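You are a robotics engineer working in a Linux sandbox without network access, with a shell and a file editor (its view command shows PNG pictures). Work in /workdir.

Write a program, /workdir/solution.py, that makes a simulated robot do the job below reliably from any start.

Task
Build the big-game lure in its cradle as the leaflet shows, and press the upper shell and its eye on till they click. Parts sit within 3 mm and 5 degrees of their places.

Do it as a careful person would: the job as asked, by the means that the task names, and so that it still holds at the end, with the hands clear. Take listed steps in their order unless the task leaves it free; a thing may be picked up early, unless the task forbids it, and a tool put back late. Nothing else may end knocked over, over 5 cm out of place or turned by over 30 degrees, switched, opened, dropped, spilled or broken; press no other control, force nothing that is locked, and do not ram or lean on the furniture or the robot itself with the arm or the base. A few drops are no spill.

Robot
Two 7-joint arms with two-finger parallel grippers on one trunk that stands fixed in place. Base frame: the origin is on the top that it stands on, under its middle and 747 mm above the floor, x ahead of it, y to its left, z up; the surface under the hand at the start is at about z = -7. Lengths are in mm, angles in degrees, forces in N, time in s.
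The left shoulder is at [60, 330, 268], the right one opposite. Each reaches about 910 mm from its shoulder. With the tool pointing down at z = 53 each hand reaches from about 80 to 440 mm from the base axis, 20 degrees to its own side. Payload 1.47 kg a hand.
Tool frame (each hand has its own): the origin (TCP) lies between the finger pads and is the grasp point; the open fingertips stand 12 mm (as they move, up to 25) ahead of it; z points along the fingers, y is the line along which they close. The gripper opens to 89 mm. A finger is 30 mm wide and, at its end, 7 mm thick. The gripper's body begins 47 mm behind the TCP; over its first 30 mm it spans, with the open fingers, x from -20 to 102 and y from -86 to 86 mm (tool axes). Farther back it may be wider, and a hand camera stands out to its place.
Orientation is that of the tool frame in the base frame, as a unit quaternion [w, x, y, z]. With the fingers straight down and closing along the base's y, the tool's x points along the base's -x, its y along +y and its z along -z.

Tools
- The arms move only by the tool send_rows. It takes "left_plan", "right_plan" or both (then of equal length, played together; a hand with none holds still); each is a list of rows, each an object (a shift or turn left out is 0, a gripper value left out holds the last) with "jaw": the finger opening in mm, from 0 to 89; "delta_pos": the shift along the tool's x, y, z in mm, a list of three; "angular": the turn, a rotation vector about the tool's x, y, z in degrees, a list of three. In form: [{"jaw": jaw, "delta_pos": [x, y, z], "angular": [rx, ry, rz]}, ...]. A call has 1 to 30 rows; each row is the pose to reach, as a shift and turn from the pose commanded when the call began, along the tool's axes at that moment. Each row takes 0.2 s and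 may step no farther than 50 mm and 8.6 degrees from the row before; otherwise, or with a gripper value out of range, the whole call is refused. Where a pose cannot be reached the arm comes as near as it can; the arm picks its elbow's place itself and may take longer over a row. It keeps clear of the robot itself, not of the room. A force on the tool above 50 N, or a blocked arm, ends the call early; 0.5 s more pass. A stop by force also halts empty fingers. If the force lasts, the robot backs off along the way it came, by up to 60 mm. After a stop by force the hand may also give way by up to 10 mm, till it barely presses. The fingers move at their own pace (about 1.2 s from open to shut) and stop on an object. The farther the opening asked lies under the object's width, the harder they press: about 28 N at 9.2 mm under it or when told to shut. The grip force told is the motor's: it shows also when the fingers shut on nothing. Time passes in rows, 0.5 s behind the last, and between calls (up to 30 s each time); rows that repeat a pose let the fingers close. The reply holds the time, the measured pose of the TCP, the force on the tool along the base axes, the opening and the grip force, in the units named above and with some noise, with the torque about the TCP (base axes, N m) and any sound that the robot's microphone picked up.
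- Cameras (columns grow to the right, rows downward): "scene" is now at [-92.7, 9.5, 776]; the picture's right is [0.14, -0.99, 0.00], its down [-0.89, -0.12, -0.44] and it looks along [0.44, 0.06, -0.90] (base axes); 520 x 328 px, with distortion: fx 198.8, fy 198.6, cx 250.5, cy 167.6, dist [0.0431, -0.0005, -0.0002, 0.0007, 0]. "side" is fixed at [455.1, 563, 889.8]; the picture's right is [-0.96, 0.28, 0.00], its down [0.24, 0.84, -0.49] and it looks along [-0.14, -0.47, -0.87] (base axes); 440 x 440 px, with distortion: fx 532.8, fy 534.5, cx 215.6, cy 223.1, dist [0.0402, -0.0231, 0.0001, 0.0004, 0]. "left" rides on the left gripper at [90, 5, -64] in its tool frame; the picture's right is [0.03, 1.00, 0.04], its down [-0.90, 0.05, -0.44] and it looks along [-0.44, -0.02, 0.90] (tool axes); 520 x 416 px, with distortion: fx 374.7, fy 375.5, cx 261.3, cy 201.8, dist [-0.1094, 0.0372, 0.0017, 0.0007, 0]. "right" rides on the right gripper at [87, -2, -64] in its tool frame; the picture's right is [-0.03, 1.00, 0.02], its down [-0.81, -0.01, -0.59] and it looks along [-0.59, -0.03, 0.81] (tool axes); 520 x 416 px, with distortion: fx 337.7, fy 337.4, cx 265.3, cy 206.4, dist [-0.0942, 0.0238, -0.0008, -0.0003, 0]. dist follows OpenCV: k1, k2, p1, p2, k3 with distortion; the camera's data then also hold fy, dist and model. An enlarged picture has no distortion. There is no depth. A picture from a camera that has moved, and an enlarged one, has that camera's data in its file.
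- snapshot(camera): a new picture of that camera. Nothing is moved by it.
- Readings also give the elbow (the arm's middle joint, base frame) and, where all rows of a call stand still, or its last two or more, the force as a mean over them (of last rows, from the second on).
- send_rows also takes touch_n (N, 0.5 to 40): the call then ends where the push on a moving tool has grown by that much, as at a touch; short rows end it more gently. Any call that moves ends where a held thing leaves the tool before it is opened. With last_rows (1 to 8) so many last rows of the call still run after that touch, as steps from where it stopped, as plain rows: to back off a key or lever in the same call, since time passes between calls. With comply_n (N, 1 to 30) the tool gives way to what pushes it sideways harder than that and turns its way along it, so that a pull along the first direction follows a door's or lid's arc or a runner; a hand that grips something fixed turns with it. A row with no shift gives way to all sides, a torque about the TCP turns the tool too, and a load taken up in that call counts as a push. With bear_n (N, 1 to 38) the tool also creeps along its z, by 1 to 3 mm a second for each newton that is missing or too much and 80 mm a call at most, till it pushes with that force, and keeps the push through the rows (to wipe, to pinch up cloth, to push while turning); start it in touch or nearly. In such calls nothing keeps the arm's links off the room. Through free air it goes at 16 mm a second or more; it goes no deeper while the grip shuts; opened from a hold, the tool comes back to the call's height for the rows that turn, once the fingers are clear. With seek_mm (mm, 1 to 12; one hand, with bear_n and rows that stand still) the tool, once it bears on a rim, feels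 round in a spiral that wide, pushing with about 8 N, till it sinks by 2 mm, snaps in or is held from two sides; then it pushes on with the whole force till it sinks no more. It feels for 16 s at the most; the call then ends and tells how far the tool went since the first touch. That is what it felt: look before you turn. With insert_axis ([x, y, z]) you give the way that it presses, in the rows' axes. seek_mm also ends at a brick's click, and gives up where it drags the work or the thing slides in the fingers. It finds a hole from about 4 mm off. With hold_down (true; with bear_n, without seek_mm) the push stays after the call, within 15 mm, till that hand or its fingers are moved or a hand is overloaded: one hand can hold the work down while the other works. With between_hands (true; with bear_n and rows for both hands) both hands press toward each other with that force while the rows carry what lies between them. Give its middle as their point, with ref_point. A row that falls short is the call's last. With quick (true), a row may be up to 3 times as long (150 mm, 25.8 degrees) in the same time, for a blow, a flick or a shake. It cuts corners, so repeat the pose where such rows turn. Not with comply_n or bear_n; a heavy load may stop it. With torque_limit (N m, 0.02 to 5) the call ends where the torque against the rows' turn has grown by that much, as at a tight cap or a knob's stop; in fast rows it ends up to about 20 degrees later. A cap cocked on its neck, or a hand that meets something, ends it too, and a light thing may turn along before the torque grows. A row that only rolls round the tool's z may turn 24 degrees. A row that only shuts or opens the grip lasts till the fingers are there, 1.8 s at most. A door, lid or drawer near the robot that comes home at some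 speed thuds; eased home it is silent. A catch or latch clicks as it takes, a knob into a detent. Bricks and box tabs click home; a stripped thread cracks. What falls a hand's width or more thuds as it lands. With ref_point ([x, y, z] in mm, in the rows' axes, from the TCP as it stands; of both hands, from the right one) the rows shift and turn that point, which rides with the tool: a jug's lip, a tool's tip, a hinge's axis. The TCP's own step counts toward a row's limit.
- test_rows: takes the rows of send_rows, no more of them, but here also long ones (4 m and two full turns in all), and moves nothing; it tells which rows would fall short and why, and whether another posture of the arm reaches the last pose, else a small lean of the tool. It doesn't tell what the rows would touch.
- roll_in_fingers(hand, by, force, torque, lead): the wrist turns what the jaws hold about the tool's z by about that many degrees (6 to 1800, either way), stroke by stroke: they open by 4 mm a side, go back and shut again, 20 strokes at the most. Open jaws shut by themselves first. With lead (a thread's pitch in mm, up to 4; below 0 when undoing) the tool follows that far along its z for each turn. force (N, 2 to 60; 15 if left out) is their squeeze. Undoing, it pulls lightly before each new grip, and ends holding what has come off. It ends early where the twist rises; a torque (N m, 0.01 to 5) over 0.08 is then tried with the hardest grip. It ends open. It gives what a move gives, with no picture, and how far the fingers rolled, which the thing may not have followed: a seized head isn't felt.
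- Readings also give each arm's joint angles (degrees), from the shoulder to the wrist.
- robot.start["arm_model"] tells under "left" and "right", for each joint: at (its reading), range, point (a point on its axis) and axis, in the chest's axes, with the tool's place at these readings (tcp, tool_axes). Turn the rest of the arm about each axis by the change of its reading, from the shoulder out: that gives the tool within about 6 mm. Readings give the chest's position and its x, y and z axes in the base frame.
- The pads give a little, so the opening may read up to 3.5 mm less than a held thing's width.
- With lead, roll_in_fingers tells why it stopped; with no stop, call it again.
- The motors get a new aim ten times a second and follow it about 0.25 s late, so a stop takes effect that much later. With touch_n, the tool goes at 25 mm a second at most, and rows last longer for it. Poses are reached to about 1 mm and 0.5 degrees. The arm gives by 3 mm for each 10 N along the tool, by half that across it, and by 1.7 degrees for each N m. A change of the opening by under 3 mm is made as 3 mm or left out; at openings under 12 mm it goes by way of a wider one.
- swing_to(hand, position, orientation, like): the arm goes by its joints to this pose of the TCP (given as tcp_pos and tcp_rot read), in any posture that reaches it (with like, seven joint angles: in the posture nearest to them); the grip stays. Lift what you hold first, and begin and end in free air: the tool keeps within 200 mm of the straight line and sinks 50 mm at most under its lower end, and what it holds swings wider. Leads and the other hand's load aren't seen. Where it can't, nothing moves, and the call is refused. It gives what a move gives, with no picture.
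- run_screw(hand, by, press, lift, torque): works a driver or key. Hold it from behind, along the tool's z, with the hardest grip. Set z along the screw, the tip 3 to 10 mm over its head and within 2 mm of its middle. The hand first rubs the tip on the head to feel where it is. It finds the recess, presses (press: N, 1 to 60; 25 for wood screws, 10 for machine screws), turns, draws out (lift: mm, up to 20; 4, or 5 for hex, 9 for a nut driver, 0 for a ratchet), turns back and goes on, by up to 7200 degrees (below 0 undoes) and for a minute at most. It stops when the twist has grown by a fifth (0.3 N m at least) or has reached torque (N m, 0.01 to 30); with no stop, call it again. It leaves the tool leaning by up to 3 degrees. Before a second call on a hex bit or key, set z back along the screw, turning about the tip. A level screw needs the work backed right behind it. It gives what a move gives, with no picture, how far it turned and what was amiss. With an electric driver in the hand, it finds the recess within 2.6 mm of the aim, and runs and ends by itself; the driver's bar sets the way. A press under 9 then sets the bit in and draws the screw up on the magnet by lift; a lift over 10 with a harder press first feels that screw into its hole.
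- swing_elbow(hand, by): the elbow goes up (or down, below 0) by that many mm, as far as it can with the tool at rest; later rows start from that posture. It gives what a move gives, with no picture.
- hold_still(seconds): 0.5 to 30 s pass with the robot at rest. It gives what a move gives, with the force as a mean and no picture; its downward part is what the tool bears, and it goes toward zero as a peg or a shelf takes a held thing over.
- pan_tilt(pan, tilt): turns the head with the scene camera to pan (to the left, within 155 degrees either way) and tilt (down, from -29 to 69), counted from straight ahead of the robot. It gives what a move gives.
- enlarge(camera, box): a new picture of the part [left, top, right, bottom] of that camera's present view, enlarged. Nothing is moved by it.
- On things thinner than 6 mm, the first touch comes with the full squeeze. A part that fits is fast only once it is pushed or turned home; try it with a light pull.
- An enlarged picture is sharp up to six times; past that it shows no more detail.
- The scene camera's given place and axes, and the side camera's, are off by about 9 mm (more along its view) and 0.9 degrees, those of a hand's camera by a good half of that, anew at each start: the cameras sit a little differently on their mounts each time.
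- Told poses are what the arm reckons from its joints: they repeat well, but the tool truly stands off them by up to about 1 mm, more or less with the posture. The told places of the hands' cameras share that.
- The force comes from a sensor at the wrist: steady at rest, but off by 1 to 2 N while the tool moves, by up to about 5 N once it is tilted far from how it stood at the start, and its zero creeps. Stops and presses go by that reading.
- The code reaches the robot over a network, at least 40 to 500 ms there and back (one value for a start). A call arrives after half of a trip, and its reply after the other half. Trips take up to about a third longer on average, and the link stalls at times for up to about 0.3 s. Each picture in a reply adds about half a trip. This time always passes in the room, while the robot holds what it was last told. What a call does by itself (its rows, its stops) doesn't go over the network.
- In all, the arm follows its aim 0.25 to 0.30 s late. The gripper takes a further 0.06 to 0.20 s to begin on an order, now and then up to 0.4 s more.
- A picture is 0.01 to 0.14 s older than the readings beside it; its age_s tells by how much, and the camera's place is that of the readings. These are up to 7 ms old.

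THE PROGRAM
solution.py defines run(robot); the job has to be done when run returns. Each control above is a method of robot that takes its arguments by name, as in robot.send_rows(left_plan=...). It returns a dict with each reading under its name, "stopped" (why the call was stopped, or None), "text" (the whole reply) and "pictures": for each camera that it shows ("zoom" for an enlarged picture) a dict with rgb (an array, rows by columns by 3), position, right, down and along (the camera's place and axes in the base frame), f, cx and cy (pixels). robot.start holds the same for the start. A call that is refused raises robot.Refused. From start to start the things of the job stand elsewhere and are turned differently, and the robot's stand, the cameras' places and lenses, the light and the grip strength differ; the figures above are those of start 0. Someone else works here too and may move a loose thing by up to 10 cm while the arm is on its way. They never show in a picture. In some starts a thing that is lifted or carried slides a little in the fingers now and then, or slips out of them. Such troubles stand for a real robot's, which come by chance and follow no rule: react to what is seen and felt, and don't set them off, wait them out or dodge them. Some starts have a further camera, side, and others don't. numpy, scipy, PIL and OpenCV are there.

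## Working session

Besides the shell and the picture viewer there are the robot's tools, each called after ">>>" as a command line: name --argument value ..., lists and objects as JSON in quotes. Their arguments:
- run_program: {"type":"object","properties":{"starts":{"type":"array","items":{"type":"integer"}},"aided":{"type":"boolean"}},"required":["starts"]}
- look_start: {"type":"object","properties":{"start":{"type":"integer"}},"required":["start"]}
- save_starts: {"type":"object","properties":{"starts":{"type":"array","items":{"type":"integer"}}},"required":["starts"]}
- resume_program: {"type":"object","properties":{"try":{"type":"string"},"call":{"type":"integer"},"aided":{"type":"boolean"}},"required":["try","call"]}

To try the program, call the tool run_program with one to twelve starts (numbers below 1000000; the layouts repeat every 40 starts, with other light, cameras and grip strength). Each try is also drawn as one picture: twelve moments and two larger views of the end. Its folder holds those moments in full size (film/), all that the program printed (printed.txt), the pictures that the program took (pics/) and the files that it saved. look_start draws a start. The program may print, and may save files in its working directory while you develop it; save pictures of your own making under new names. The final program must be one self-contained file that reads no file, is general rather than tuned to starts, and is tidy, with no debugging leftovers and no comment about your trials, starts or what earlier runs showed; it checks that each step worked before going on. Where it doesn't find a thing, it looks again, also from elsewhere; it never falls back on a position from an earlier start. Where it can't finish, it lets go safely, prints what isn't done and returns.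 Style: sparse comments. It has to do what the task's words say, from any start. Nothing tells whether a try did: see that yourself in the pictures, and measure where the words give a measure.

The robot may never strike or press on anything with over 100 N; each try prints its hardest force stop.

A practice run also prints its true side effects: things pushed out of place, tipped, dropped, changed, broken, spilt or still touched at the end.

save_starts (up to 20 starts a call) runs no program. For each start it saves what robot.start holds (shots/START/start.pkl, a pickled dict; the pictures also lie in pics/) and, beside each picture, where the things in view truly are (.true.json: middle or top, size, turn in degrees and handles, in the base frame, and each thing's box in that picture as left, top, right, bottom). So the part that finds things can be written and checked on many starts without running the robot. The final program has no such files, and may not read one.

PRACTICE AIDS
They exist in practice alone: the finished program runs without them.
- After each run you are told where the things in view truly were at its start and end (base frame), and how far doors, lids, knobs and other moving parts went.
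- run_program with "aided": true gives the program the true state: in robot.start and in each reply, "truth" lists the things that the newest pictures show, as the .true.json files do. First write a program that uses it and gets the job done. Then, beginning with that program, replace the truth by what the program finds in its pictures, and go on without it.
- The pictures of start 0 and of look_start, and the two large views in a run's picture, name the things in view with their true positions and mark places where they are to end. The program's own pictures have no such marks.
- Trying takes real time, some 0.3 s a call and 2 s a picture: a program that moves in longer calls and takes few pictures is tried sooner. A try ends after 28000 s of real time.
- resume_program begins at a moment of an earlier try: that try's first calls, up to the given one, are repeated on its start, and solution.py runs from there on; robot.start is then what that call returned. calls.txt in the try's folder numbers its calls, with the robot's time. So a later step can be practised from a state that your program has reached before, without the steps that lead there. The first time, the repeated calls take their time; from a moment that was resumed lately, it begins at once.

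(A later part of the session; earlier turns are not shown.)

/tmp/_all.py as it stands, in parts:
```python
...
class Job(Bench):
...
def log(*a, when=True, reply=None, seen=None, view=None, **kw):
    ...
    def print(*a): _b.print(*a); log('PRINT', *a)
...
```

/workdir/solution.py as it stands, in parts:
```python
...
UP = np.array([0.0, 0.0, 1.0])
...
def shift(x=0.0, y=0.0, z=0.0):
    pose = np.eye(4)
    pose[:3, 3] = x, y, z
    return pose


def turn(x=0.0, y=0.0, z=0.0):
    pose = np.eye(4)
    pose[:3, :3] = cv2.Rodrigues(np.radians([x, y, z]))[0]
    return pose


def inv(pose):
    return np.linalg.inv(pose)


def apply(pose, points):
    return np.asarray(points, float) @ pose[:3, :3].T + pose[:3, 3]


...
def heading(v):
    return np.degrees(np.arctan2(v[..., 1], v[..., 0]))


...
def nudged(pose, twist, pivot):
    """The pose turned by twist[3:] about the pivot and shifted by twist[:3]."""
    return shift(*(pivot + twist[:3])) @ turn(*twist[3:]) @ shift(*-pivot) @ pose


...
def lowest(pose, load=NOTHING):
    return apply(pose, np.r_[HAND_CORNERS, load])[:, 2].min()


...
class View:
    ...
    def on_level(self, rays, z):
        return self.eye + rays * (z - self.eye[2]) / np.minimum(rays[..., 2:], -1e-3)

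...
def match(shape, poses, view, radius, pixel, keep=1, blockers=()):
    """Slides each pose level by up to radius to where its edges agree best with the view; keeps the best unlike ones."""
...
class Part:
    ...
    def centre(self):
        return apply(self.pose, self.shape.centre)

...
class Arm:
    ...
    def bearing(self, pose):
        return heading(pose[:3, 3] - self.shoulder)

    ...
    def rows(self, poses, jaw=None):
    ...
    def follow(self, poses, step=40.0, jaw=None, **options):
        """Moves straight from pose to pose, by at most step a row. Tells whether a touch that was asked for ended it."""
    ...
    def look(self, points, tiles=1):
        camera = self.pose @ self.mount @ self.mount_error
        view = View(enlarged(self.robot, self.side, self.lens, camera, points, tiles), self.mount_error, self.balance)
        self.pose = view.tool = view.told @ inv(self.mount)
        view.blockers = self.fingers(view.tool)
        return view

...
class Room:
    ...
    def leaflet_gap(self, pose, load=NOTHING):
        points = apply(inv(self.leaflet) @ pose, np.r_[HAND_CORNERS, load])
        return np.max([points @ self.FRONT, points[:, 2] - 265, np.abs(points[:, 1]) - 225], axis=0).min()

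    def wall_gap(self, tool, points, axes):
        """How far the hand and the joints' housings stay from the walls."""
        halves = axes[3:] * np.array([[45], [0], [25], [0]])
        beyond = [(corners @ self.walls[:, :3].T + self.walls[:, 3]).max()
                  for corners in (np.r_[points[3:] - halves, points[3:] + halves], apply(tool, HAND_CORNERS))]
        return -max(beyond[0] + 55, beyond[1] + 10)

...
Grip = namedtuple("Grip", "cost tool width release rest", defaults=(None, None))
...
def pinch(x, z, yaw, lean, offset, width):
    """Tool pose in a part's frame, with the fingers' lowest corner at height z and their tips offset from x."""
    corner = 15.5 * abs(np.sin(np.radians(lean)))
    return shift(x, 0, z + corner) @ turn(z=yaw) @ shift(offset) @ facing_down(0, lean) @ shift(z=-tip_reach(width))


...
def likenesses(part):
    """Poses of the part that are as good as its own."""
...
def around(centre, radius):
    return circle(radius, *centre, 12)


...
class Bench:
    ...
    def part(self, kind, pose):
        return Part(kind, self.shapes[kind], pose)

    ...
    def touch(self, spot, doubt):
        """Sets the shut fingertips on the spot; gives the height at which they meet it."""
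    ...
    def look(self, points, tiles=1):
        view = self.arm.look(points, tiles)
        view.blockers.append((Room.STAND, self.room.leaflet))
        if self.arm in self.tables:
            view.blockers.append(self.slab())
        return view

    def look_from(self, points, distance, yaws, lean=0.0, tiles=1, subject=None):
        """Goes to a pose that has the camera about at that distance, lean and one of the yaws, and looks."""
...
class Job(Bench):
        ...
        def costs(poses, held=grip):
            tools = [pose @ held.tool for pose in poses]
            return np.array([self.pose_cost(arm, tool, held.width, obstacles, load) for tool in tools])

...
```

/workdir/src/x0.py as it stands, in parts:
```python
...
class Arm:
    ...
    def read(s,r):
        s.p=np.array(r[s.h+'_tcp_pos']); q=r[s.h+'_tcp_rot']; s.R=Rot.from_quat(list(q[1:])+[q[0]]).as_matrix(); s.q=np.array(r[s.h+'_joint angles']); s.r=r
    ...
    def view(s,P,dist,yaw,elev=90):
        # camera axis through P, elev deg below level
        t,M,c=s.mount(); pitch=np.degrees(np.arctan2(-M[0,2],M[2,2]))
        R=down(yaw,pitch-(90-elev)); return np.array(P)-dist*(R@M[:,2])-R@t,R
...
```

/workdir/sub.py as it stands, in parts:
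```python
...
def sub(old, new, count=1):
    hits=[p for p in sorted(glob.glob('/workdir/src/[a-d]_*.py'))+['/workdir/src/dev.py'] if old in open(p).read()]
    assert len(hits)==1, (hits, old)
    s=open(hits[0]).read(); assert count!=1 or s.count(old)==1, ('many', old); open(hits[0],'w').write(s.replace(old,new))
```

```bash
cd /workdir && cat final.sh && ./final.sh; wc -l solution.py; grep -n "before" src/*.py | head -40
```

```text
#!/bin/bash
cd /workdir; cat src/a_geo.py src/b_vision.py src/c_arm.py src/d_*.py | grep -v '^\s*log(' > solution.py; python3 off/lint.py
2126 lines; longest 129 ; over 120: [409, 427, 636, 958, 1079, 1211, 1383, 1406, 1583, 1674, 1838, 1858, 1890, 2017, 2034]
unused globals {'run'}
Solid unused []; Shape unused []; View unused []; Part unused []; Trouble unused []; Arm unused []; Room unused []; Bench unused []; Cornered unused []; Lost unused []; Job unused []; 
unused in press {'before'}

unused attrs set()
[(2078, 'print(f"Trying again: {trouble}.")'), (2116, 'print(f"Giving up: {trouble}.")'), (2121, 'print(f"Not done: {\', \'.join(undone)}." if undone else "The lure is built.")')]
2125 solution.py
src/b_vision.py:37:                before = total[shared][:, :3].sum(1) / total[shared][:, 3]
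src/b_vision.py:38:                tile[..., :3] *= np.median((before + 1) / (tile[shared][:, :3].sum(1) + 1))
src/b_vision.py:144:    before, peak, after = strength[:, :-2], strength[:, 1:-1], strength[:, 2:]
src/b_vision.py:145:    merit = np.sqrt(peak) * ((peak >= before) & (peak > after)) * np.exp(-0.8 * (offsets / span) ** 2)
src/b_vision.py:147:    fine = 0.25 * (after[best] - before[best]) / (np.abs(2 * peak[best] - before[best] - after[best]) + 1e-6)
src/d_4job.py:45:        """The extra cost of a part, and of a grip on it, that did not work before."""
src/d_4job.py:400:            before = self.touch(spot + UP, 5)
src/d_4job.py:402:            log('bear', before - spot[2], arm.force, arm.clicked)
src/dev.py:38:                c = dict(name=n, args=k, before={a: b for a, b in s._last.items() if a.startswith(('left', 'right', 't')) and a not in ('text', 'truth')}); CALLS.append(c)
```

```bash
cd /workdir && awk 'length>120 {print FILENAME": "FNR": "$0}' src/a_geo.py src/b_vision.py src/c_arm.py src/d_*.py | grep -v "log("
```

```text
src/b_vision.py: 84:     """Slides each pose level by up to radius to where its edges agree best with the view; keeps the best unlike ones."""
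src/b_vision.py: 102:         spots, ahead = (view.on_level(apply(pose, rows[:, :3] + d * rows[:, 3:6]) - view.eye, centre[2]) for d in (0, 0.1))
src/b_vision.py: 311:             "lip": [(upright, full), (turn(y=-7), full), (fallen, full)]}.get(kind, [(upright, [0]), (fallen, full[:23])])
src/c_arm.py: 165:         """Moves straight from pose to pose, by at most step a row. Tells whether a touch that was asked for ended it."""
src/d_1room.py: 81:         gaps = np.array([(self.wall_gap(*chain) - 18, self.leaflet_gap(chain[0], load) - 18, lowest(chain[0], load) - floor)
src/d_2grips.py: 105:                 grips.append(Grip(cost + abs(skew) / 3, inv(rest) @ pinch(0, z, yaw + skew, lean, offset, span), span, *end))
src/d_3job.py: 155:             bearing = outward * max(outward * bearing, outward * arm.bearing(self.cradle) + (70 if arm is self.left else 85))
src/d_3job.py: 178:         if arm.follow([shift(z=doubt) @ tool], 3, touch_n=6) or not arm.follow([shift(z=-doubt) @ tool], 0.6, touch_n=4):
src/d_3job.py: 363:                  ((x - 70, y + 400 * side), 0), ((x - 70, y), 60), ((x, y - 275 * side), 0), ((x + 130, y + 150 * side), 0),
src/d_4job.py: 81:             puts = puts[easiest] + [min(20, *(costs(likenesses(self.part(part.kind, goal)), held).min() for held in later))
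src/d_4job.py: 249:         slides = match(shape, [nudged(pose, np.r_[0, 0, 0, pitch * across], pads) for pitch in pitches], view, 16, 0.5, 2)
src/d_4job.py: 271:         points = np.r_[apply(self.arm.pose, around(self.held.centre, reach)), around((self.lure @ place)[:3, 3], reach + 21)]
src/d_4job.py: 303:         """Lowers the hand straight to a little under the pose's height, till it touches; gives the height that is left."""
src/d_4job.py: 435:                 views.append(self.look_from(points, 260 if large else 190, yaws, tiles=1 + large) if yaws else self.look(points))
src/d_4job.py: 452:         view = self.look_from(around(self.lure[:3, 3], 130), 250, [heading(self.lure[:3, 0]) + 90 * k for k in (-1, 1)], tiles=2)
```

```bash
cd /workdir && sed -n 385,412p src/d_4job.py; echo ------; sed -n 82,104p src/b_vision.py; echo -----; sed -n 306,313p src/b_vision.py; echo ----; sed -n 78,84p src/d_1room.py; echo ----; sed -n 100,107p src/d_2grips.py; echo ---; sed -n 152,157p src/d_3job.py; sed -n 175,181p src/d_3job.py; sed -n 358,366p src/d_3job.py; echo ---; sed -n 246,251p src/d_4job.py; sed -n 268,273p src/d_4job.py; sed -n 430,437p src/d_4job.py; sed -n 449,454p src/d_4job.py
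```

```text
        self.loose.append(self.release())

    def put_aside(self, plan):
        self.move(self.raised(plan.goal @ inv(self.held.pose), self.load()))
        with suppress(Trouble):
            self.sight_held(self.look(apply(self.arm.pose, around(self.held.centre, self.held.shape.radius + 15))))
        self.set_down(plan.goal)
        self.loose[-1].pose = plan.goal @ inv(plan.grip.release) @ plan.grip.rest

    def press(self, step):
        """Presses the part home with the shut fingertips, till it clicks."""
        arm = self.arm
        for x, deeper in ((0, 0), (0, 2), (40, 2), (-40, 2)):
            top = (*STUD, 24.4) if step.kind == "eye" else (x, 2, SHELL_HEIGHT)
            spot = apply(self.lure, np.multiply(top, self.scale))
            before = self.touch(spot + UP, 5)
            arm.send([arm.aim] * 10, bear_n=38)
            log('bear', before - spot[2], arm.force, arm.clicked)
            if deeper and not arm.clicked:
                arm.send([arm.aim @ shift(z=deeper * k / 8) for k in range(1, 9)])
            arm.send([shift(z=0.3 * norm(arm.force) + 4) @ arm.aim] * 2)
            arm.follow([shift(z=25) @ self.raised(arm.aim)], 10)
            if arm.clicked:
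                return
        self.loose.append(self.in_place(step))
        raise Trouble(f"the {step.name} does not click")

    # checking
------

def match(shape, poses, view, radius, pixel, keep=1, blockers=()):
    """Slides each pose level by up to radius to where its edges agree best with the view; keeps the best unlike ones."""
    centre = apply(poses[0], shape.centre)
    half = int((1.15 * shape.radius + 12) / pixel)
    flat, points = view.plan(centre, radius + half * pixel, pixel)
    flat = cv2.GaussianBlur(flat, (0, 0), 0.6)
    gx, gy = np.gradient(flat, axis=(0, 1))
    xx, yy, xy = (cv2.GaussianBlur(v.sum(2), (0, 0), 0.6) for v in (gx * gx, gy * gy, gx * gy))
    floor = 25 + 0.5 * cv2.GaussianBlur(xx + yy, (0, 0), 2.5)
    field = np.dstack([xx - yy, 2 * xy]) / (xx + yy + floor)[..., None]
    field[~view.frames(points)] = 0
    field -= cv2.GaussianBlur(field, (0, 0), 5)
    found = []
    for pose in poses:
        rows = shape.seen_marks(pose, view)
        if radius < 25:
            rows = rows[view.shows(apply(pose, rows[:, :3]), blockers)]
        if len(rows) < 10:
            continue
        spots, ahead = (view.on_level(apply(pose, rows[:, :3] + d * rows[:, 3:6]) - view.eye, centre[2]) for d in (0, 0.1))
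        normals = np.cross(UP, unit(ahead - spots))
        doubled = np.radians(2 * heading(normals))
-----

def rests(kind):
    """The ways in which a part of this kind may lie on level ground, each with the yaws worth trying."""
    full, upright, fallen = range(0, 360, 8), np.eye(4), turn(x=90)
    return {"hanger": [(upright, full), (fallen, full)], "eye": [(upright, [0]), (fallen, full), (turn(x=180), [0])],
            "lip": [(upright, full), (turn(y=-7), full), (fallen, full)]}.get(kind, [(upright, [0]), (fallen, full[:23])])


----
    def clears(self, arm, postures, load, floor):
        """Whether the arm keeps off the walls, the leaflet and the floor, or at least comes no nearer than it is."""
        chains = [arm.chain(joints) for joints in postures]
        gaps = np.array([(self.wall_gap(*chain) - 18, self.leaflet_gap(chain[0], load) - 18, lowest(chain[0], load) - floor)
                         for chain in chains])
        allowed = np.minimum(np.minimum(gaps[0], gaps[-1] * [0, 1, 1]) - 3, 0)
        return (gaps >= allowed).all()
----
        if (width > 10 and z + edge_rise(lean, offset) < depth + min(0.3 * size[2], 8)
                and abs(offset) < 14 * np.cos(np.radians(lean)) + overhang):
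            cost = 15 + abs(lean) / 10 + abs(offset) / 8 + (yaw % 180 > 0) + 5 * shallow + 4 * (abs(offset) > 14)
            for skew, end in product((0, -15, 15) if part.kind in CYLINDERS and width > 1.5 * length else [0], ends):
                span = width + abs(skew) / 12
                grips.append(Grip(cost + abs(skew) / 3, inv(rest) @ pinch(0, z, yaw + skew, lean, offset, span), span, *end))
    return [grip for grip in grips if hand_gap(grip.tool, grip.width, part.shape.wire[:, :3]) > 2]

---
        arm, outward = self.arm, 1 if self.arm is self.left else -1
        bearing = 0.0 if arm is self.left else -25.0
        if self.cradle is not None:
            bearing = outward * max(outward * bearing, outward * arm.bearing(self.cradle) + (70 if arm is self.left else 85))
        self.move(*self.aloft(bearing - outward * np.arange(0, 40, 10)))

        tool = cheapest_first(options)[0]
        self.move(self.raised(tool), jaw=0)
        arm.set_jaw(0)
        if arm.follow([shift(z=doubt) @ tool], 3, touch_n=6) or not arm.follow([shift(z=-doubt) @ tool], 0.6, touch_n=4):
            raise Trouble("the fingertips did not meet the work where it was seen")
        return arm.pose[2, 3] - tip_reach(0)

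        """Looks, from one place after another, till the parts of these kinds that are still needed are found."""
        x, y = self.cradle[:2, 3]
        side = 1 if "shell" in kinds[0] else -1
        beside = (x + 10, y + 275 * side)
        spots = [(beside, 0), (beside, 75), (beside, -75), ((x, y), 0), ((x + 100, y + 380 * side), 0),
                 ((x - 70, y + 400 * side), 0), ((x - 70, y), 60), ((x, y - 275 * side), 0), ((x + 130, y + 150 * side), 0),
                 ((620, y + 380 * side), 140 * side), ((620, y - 380 * side), -140 * side)]
        if kinds[0] in self.last_seen:
            near = self.last_seen[kinds[0]][:2]
---
        axes = np.c_[np.cross(across, sight), across, sight]
        sigmas = [2, 1, 2 if shape.large else 0.15] + ([0.2, 0.5, 0.2] if held.kind == "lip" else [1.5] * 3)
        pitches = np.r_[0, -6:7] * (1.5 if shape.large else 4)
        slides = match(shape, [nudged(pose, np.r_[0, 0, 0, pitch * across], pads) for pitch in pitches], view, 16, 0.5, 2)
        if held.kind == "lip" and abs(held.pose[1, 1]) > 0.7 and held.pose[0, 0] > 0:
            # seen edge on from the blade's end, the lip shows only its sideways place
    def sight(self, place):
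        """Looks at the held part and its place together; tells whether the place was seen."""
        reach = self.held.shape.radius + 8
        points = np.r_[apply(self.arm.pose, around(self.held.centre, reach)), around((self.lure @ place)[:3, 3], reach + 21)]
        view = self.look(points, 1 + self.held.shape.large)
        return self.sight_work(view, [self.sight_held(view)])
        part, views = self.in_place(step), []
        points, large = around(part.centre, part.shape.radius + 25), part.shape.large
        for sides in [(-90, 90), (-50, 130), (50, -130)] if large else [(), (-60,), (60,)]:
            yaws = [heading(part.pose[:3, 0]) + side for side in sides]
            with suppress(Trouble):
                views.append(self.look_from(points, 260 if large else 190, yaws, tiles=1 + large) if yaws else self.look(points))
                if not large:
                    self.sight_work(views[-1], [part])
    def inspect(self):
        """Before the lure is closed: looks whether all that is in it still sits in its place."""
        self.use(self.arm_for(self.lure[:3, 3]))
        view = self.look_from(around(self.lure[:3, 3], 130), 250, [heading(self.lure[:3, 0]) + 90 * k for k in (-1, 1)], tiles=2)
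        if not self.sight_work(view):
            self.find_work()
```

```bash
cd /workdir && grep -n '#\|"""' src/a_geo.py src/b_vision.py | cut -c1-190
```

```text
src/a_geo.py:1:"""Builds the big-game lure in its cradle. Lengths in mm, angles in degrees, poses as 4x4 matrices."""
src/a_geo.py:16:# ---------------------------------------------------------------- poses
src/a_geo.py:63:    """The pose turned by twist[3:] about the pivot and shifted by twist[:3]."""
src/a_geo.py:76:    """Tool orientation with the camera on the side of yaw; a positive lean raises the camera."""
src/a_geo.py:80:# ---------------------------------------------------------------- shapes, at nominal size
src/a_geo.py:89:# x, half width and wall thickness along the lure's outline
src/a_geo.py:93:# height and inset of a shell's wall
src/a_geo.py:95:# radius, length, chamfer
src/a_geo.py:97:# kind, x, y and yaw of the sockets, in the leaflet's order
src/a_geo.py:126:    """Rows of point, tangent, surface normal (zero for a wire), half width (zero for an edge) and tone."""
src/a_geo.py:138:    """The lure's closed outline and the wall's thickness along it."""
src/a_geo.py:147:    """A convex body."""
src/a_geo.py:156:        """Whether the body, grown a little, lies between the eye and each point."""
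src/a_geo.py:174:    """What a part looks like: the outlines of its convex solids and the marks on it."""
src/a_geo.py:204:        """The marks and outlines that show in the view, in the part's frame."""
src/a_geo.py:287:    """How far the fingertips stand ahead of the TCP."""
src/a_geo.py:292:    """Spans in x, y and z of the fingers, in the tool frame."""
src/a_geo.py:321:    """How far the hand at this pose stays from the points."""
src/b_vision.py:2:# ---------------------------------------------------------------- pictures
src/b_vision.py:11:    """Which of the points the blockers, solids with their poses, hide from the eye."""
src/b_vision.py:20:    """Enlarged pictures from one camera pose, joined into one pinhole picture."""
src/b_vision.py:77:        """The picture laid on the level of centre, indexed by x and y, and the point of each cell."""
src/b_vision.py:84:    """Slides each pose level by up to radius to where its edges agree best with the view; keeps the best unlike ones."""
src/b_vision.py:122:    """Looks up to reach beside each visible mark for its picture.
src/b_vision.py:124:    Gives the marks' points, the normals of the planes of sight in which they were found, and weights."""
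src/b_vision.py:154:    """Gauss-Newton step with a prior; residuals beyond their widths count less and less."""
src/b_vision.py:164:    """Draws the pose onto the edges in the views, within sigmas (three shifts, three turns) along the axes.
src/b_vision.py:166:    Gives the pose as the last view has it, and the share of the marks found in the worst view."""
src/b_vision.py:200:    """From (view, pose) sightings of one level part, and its height if known: the camera's error on its mount,
src/b_vision.py:201:    the part's pose, its size against the shape's, and how far the sightings disagree."""
src/b_vision.py:230:# ---------------------------------------------------------------- finding parts
src/b_vision.py:248:        """Mends what a view measures badly: the tilt of a lip that lies flat, and a depth beyond the floor."""
src/b_vision.py:267:    """The mask widened by so many pixels, or narrowed for a negative number."""
src/b_vision.py:283:    """How much two colours differ in hue, and in brightness."""
src/b_vision.py:289:    """The kinds of fitting that may have this colour."""
src/b_vision.py:308:    """The ways in which a part of this kind may lie on level ground, each with the yaws worth trying."""
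src/b_vision.py:315:    """Parts of this kind that might explain the spot at the pixel, each with how well it does."""
src/b_vision.py:344:    """How much each cell of a plan in mm differs from the ground around it; long or large things don't count."""
src/b_vision.py:354:    """Whether the two parts are two readings of one thing in the view."""
src/b_vision.py:360:    """Fittings of these shapes, other than the known parts, each with how well it fits. Lost kinds may lie any way."""
src/b_vision.py:389:    """The shell in the view, also where it leans over the edge of something, and how well it fits."""
src/b_vision.py:403:    """A hanger's pose, turned about its axis if the views show its ring elsewhere, and how clearly they show it."""
src/b_vision.py:423:    """The pose of a part that lies about where it was thought to, and how well it fits the views."""
src/b_vision.py:447:    """Points on the rings and blocks that the board has near the part."""
src/b_vision.py:455:    """Points on the boards that stand near a part on the mat."""
src/b_vision.py:465:    """Points on the boards and cloths that the view shows."""
```

```bash
cd /workdir && cp solution.py /tmp/sol_before.py && cp -r src bak/src_pre_tidy && cat sub.py && PYTHONPATH=. python3 - <<'EOF'
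from sub import sub
sub("""            before = self.touch(spot + UP, 5)
""", """            self.touch(spot + UP, 5)
""")
sub("log('bear', before - spot[2], arm.force, arm.clicked)", "log('bear', arm.force, arm.clicked)")
sub('"""Slides each pose level by up to radius to where its edges agree best with the view; keeps the best unlike ones."""',
    '"""Slides each pose level, by up to radius, to where its edges fit the view best; keeps the best unlike ones."""')
sub("""        spots, ahead = (view.on_level(apply(pose, rows[:, :3] + d * rows[:, 3:6]) - view.eye, centre[2]) for d in (0, 0.1))
""", """        spots, ahead = (view.on_level(apply(pose, rows[:, :3] + d * rows[:, 3:6]) - view.eye, centre[2])
                        for d in (0, 0.1))
""")
sub('"""Moves straight from pose to pose, by at most step a row. Tells whether a touch that was asked for ended it."""',
    '"""Moves straight from pose to pose, by at most step a row. Tells whether an awaited touch ended it."""')
sub("""        gaps = np.array([(self.wall_gap(*chain) - 18, self.leaflet_gap(chain[0], load) - 18, lowest(chain[0], load) - floor)
                         for chain in chains])
""", """        gaps = np.array([(self.wall_gap(*chain) - 18, self.leaflet_gap(chain[0], load) - 18,
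                          lowest(chain[0], load) - floor) for chain in chains])
""")
sub("""                grips.append(Grip(cost + abs(skew) / 3, inv(rest) @ pinch(0, z, yaw + skew, lean, offset, span), span, *end))
""", """                grips.append(Grip(cost + abs(skew) / 3, inv(rest) @ pinch(0, z, yaw + skew, lean, offset, span),
                                  span, *end))
""")
sub("""            bearing = outward * max(outward * bearing, outward * arm.bearing(self.cradle) + (70 if arm is self.left else 85))
""", """            bearing = outward * max(outward * bearing,
                                    outward * arm.bearing(self.cradle) + (70 if arm is self.left else 85))
""")
sub("""        if arm.follow([shift(z=doubt) @ tool], 3, touch_n=6) or not arm.follow([shift(z=-doubt) @ tool], 0.6, touch_n=4):
""", """        if (arm.follow([shift(z=doubt) @ tool], 3, touch_n=6)
                or not arm.follow([shift(z=-doubt) @ tool], 0.6, touch_n=4)):
""")
sub("""                 ((x - 70, y + 400 * side), 0), ((x - 70, y), 60), ((x, y - 275 * side), 0), ((x + 130, y + 150 * side), 0),
                 ((620, y + 380 * side), 140 * side), ((620, y - 380 * side), -140 * side)]
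""", """                 ((x - 70, y + 400 * side), 0), ((x - 70, y), 60), ((x, y - 275 * side), 0),
                 ((x + 130, y + 150 * side), 0), ((620, y + 380 * side), 140 * side),
                 ((620, y - 380 * side), -140 * side)]
""")
sub("""        slides = match(shape, [nudged(pose, np.r_[0, 0, 0, pitch * across], pads) for pitch in pitches], view, 16, 0.5, 2)
""", """        slides = match(shape, [nudged(pose, np.r_[0, 0, 0, pitch * across], pads) for pitch in pitches],
                       view, 16, 0.5, 2)
""")
sub("""        points = np.r_[apply(self.arm.pose, around(self.held.centre, reach)), around((self.lure @ place)[:3, 3], reach + 21)]
""", """        points = np.r_[apply(self.arm.pose, around(self.held.centre, reach)),
                       around((self.lure @ place)[:3, 3], reach + 21)]
""")
sub('"""Lowers the hand straight to a little under the pose\'s height, till it touches; gives the height that is left."""',
    '"""Lowers the hand straight to a little under the pose\'s height, till it touches; gives the height left."""')
sub("""                views.append(self.look_from(points, 260 if large else 190, yaws, tiles=1 + large) if yaws else self.look(points))
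""", """                views.append(self.look_from(points, 260 if large else 190, yaws, tiles=1 + large) if yaws
                             else self.look(points))
""")
sub("""        view = self.look_from(around(self.lure[:3, 3], 130), 250, [heading(self.lure[:3, 0]) + 90 * k for k in (-1, 1)], tiles=2)
""", """        view = self.look_from(around(self.lure[:3, 3], 130), 250,
                              [heading(self.lure[:3, 0]) + 90 * k for k in (-1, 1)], tiles=2)
""")
EOF
./final.sh; python3 - <<'EOF'
import ast, difflib
a=ast.unparse(ast.parse(open('/tmp/sol_before.py').read())).splitlines()
b=ast.unparse(ast.parse(open('/workdir/solution.py').read())).splitlines()
print("\n".join(l for l in difflib.unified_diff(a,b,lineterm='',n=0)))
EOF
grep -n -B3 -A2 '^# ------' solution.py | head -90
```

```text
import glob
def sub(old, new, count=1):
    hits=[p for p in sorted(glob.glob('/workdir/src/[a-d]_*.py'))+['/workdir/src/dev.py'] if old in open(p).read()]
    assert len(hits)==1, (hits, old)
    s=open(hits[0]).read(); assert count!=1 or s.count(old)==1, ('many', old); open(hits[0],'w').write(s.replace(old,new))
2135 lines; longest 123 ; over 120: [637, 1679]
unused globals {'run'}
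Solid unused []; Shape unused []; View unused []; Part unused []; Trouble unused []; Arm unused []; Room unused []; Bench unused []; Cornered unused []; Lost unused []; Job unused []; 
unused attrs set()
[(2087, 'print(f"Trying again: {trouble}.")'), (2125, 'print(f"Giving up: {trouble}.")'), (2130, 'print(f"Not done: {\', \'.join(undone)}." if undone else "The lure is built.")')]
--- 
+++ 
@@ -341 +341 @@
-    """Slides each pose level by up to radius to where its edges agree best with the view; keeps the best unlike ones."""
+    """Slides each pose level, by up to radius, to where its edges fit the view best; keeps the best unlike ones."""
@@ -834 +834 @@
-        """Moves straight from pose to pose, by at most step a row. Tells whether a touch that was asked for ended it."""
+        """Moves straight from pose to pose, by at most step a row. Tells whether an awaited touch ended it."""
@@ -1689 +1689 @@
-        """Lowers the hand straight to a little under the pose's height, till it touches; gives the height that is left."""
+        """Lowers the hand straight to a little under the pose's height, till it touches; gives the height left."""
@@ -1783 +1783 @@
-            before = self.touch(spot + UP, 5)
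+            self.touch(spot + UP, 5)
13-NOTHING = np.zeros((0, 3))
14-
15-
16:# ---------------------------------------------------------------- poses
17-
18-def shift(x=0.0, y=0.0, z=0.0):
--
77-    return turn(z=yaw) @ turn(x=180) @ turn(y=lean)
78-
79-
80:# ---------------------------------------------------------------- shapes, at nominal size
81-
82-SHELL_HEIGHT = 17.0
--
324-    boxes = hand_boxes(opening)
325-    return np.maximum(boxes[..., 0] - local, local - boxes[..., 1]).max(2).min(initial=10.0)
326-
327:# ---------------------------------------------------------------- pictures
328-
329-def camera_pose(picture):
--
553-
554-
555-
556:# ---------------------------------------------------------------- finding parts
557-
558-class Part:
--
796-    cloths[::2] = cloths[:, ::2] = False
797-    return np.concatenate([points[boards]] + [points[cloths] + z * UP for z in (20, 40, 60)])
798-
799:# ---------------------------------------------------------------- arms
800-
801-class Trouble(Exception):
--
1000-
1001-
1002-
1003:# ---------------------------------------------------------------- the room
1004-
1005-class Room:
--
1107-        return poses + [goal]
1108-
1109-
1110:# ---------------------------------------------------------------- grips
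1111-
1112-# for a part that goes to a free spot first, release and rest are its poses there as it is let go and afterwards
--
1231-        return [pose]
1232-    return [pose, nudged(pose, np.r_[0, 0, 0, 180 * pose[:3, 0]], part.centre)]
1233-
1234:# ---------------------------------------------------------------- the job
1235-
1236-Step = namedtuple("Step", "name kind x y z yaw entry")
```

```bash
cd /workdir && sed -n '637p;1679p' solution.py; cat > final.sh <<'EOF'
#!/bin/bash
cd /workdir; cat src/a_geo.py src/b_vision.py src/c_arm.py src/d_*.py | grep -v '^\s*log(' > solution.py
python3 - <<'PY'
import re
s = open('/workdir/solution.py').read()
s = re.sub(r'\n+(# -{20})', r'\n\n\n\1', s)
s = re.sub(r'\n{4,}', '\n\n\n', s).rstrip() + '\n'
open('/workdir/solution.py', 'w').write(s)
PY
python3 off/lint.py
EOF
./final.sh; sed -n 632,640p solution.py; sed -n 1674,1684p solution.py; tail -75 solution.py
```

```text
            "lip": [(upright, full), (turn(y=-7), full), (fallen, full)]}.get(kind, [(upright, [0]), (fallen, full[:23])])
            puts = puts[easiest] + [min(20, *(costs(likenesses(self.part(part.kind, goal)), held).min() for held in later))
2136 lines; longest 123 ; over 120: [637, 1680]
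unused globals {'run'}
Solid unused []; Shape unused []; View unused []; Part unused []; Trouble unused []; Arm unused []; Room unused []; Bench unused []; Cornered unused []; Lost unused []; Job unused []; 
unused attrs set()
[(2088, 'print(f"Trying again: {trouble}.")'), (2126, 'print(f"Giving up: {trouble}.")'), (2131, 'print(f"Not done: {\', \'.join(undone)}." if undone else "The lure is built.")')]

def rests(kind):
    """The ways in which a part of this kind may lie on level ground, each with the yaws worth trying."""
    full, upright, fallen = range(0, 360, 8), np.eye(4), turn(x=90)
    return {"hanger": [(upright, full), (fallen, full)], "eye": [(upright, [0]), (fallen, full), (turn(x=180), [0])],
            "lip": [(upright, full), (turn(y=-7), full), (fallen, full)]}.get(kind, [(upright, [0]), (fallen, full[:23])])


def readings_at(pixel, kind, shape, view, level, known, may_lean):
        if not goals:
            return []
        puts = costs(goals)
        if part.lying and grip.rest is grip.release:
            easiest, later = puts.argsort()[:30], righting_grips(part, self.scale)[:3]
            goals = [goals[k] for k in easiest]
            puts = puts[easiest] + [min(20, *(costs(likenesses(self.part(part.kind, goal)), held).min() for held in later))
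                                    for goal in goals]
        if near is not None:
            picks += [min(3, norm(rotvec(inv(near) @ pose @ grip.tool)) / 12) for pose in poses]
        best = [side[picks[side].argmin()] for side in np.array_split(range(len(poses)), min(3, len(poses)))]
        spots = cheapest_first((self.pose_cost(arm, spot @ grip.tool, grip.width, obstacles, self.load()), spot)
                               for spot in self.free_places(held, grip))
        below = shift(z=self.table - lowest(arm.pose, self.load())) @ arm.pose @ held.pose
        return ([self.origin] + spots[:6:5] + [self.origin] * 2)[:3] + [below]

    def recover(self):
        """Lifts the hand clear and sets down what it still holds."""
        arm = self.arm
        for attempt in range(4):
            with suppress(*self.mishaps):
                if self.held:
                    arm.set_jaw(0)
                    self.last_seen[self.held.kind] = arm.pose[:3, 3]
                    if arm.opening < 1.2:
                        self.held = None
                arm.follow([self.raised(arm.aim, self.load())], 10)
                if self.held:
                    self.set_down(self.places_back()[attempt])
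                return

    def persist(self, action, *arguments, times=3):
        for _ in range(times - 1):
            try:
                return action(*arguments)
            except Lost:
                raise
            except self.mishaps as trouble:
                print(f"Trying again: {trouble}.")
                self.recover()
        return action(*arguments)

    def next_step(self):
        if self.held:
            raise Trouble(f"the {self.held.kind} is still in the hand")
        step = next(step for step in STEPS if step not in self.built)
        if step.kind == "upper shell" and not any(plan.part.kind == step.kind for plan in self.tried):
            self.inspect()
        for _ in range(6):
            plan = self.go_for(step)
            self.take(plan)
            if plan.grip.rest is None:
                break
            self.put_aside(plan)
        else:
            raise Trouble(f"the {step.kind} does not stay upright")
        self.arm.clicked = False
        self.insert(step, plan.goal)
        self.check(step)
        if step.kind in SNAP_ON:
            self.press(step)
        self.built.append(step)
        self.tried = []

    def build(self):
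        try:
            self.persist(self.clear_view)
            self.persist(self.find_cradle)
            self.persist(self.calibrate, self.right)
            self.search(["weight", "rattle", "hanger", "lip", "eye"], 2, 4)
            self.persist(self.calibrate, self.left)
            self.search(["lower shell", "upper shell"], 1, 3)
            for _ in range(2 * len(STEPS)):
                if len(self.built) < len(STEPS):
                    self.persist(self.next_step, times=12)
        except self.mishaps as trouble:
            print(f"Giving up: {trouble}.")
            self.recover()
        with suppress(*self.mishaps):
            self.park()
        undone = [step.name for step in STEPS if step not in self.built]
        print(f"Not done: {', '.join(undone)}." if undone else "The lure is built.")


def run(robot):
    Job(robot).build()
```

```bash
cd /workdir && PYTHONPATH=. python3 - <<'EOF'
from sub import sub
sub("""    return {"hanger": [(upright, full), (fallen, full)], "eye": [(upright, [0]), (fallen, full), (turn(x=180), [0])],
            "lip": [(upright, full), (turn(y=-7), full), (fallen, full)]}.get(kind, [(upright, [0]), (fallen, full[:23])])
""", """    ways = {"hanger": [(upright, full), (fallen, full)], "eye": [(upright, [0]), (fallen, full), (turn(x=180), [0])],
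            "lip": [(upright, full), (turn(y=-7), full), (fallen, full)]}
    return ways.get(kind, [(upright, [0]), (fallen, full[:23])])
""")
sub("""            puts = puts[easiest] + [min(20, *(costs(likenesses(self.part(part.kind, goal)), held).min() for held in later))
                                    for goal in goals]
""", """            puts = puts[easiest] + [min(20, *(costs(likenesses(self.part(part.kind, goal)), held).min()
                                              for held in later)) for goal in goals]
""")
EOF
./final.sh; python3 -c "import solution"; grep -c "log(" solution.py; grep -n "open(\|truth\|pickle" solution.py; cp solution.py bak/solution_final_026.py; md5sum solution.py
```

```text
2137 lines; longest 120 ; over 120: []
unused globals {'run'}
Solid unused []; Shape unused []; View unused []; Part unused []; Trouble unused []; Arm unused []; Room unused []; Bench unused []; Cornered unused []; Lost unused []; Job unused []; 
unused attrs set()
[(2089, 'print(f"Trying again: {trouble}.")'), (2127, 'print(f"Giving up: {trouble}.")'), (2132, 'print(f"Not done: {\', \'.join(undone)}." if undone else "The lure is built.")')]
3
834c30b1ac4bf2b6e6827bd9b80f20bc  solution.py
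```

```bash
cd /workdir && grep -n "log(" solution.py
```

```text
610:    r, g, b = np.moveaxis(np.log((rgb.clip(0) + 10) / (other.clip(0) + 10)), -1, 0)
776:    slope = np.hypot(*np.gradient(np.log(flat.clip(0).sum(2) + 30)))
1023:            rise = np.clip(np.log((paper[2:] + 10) / (paper[:-2] + 10)), 0, 0.6)
```

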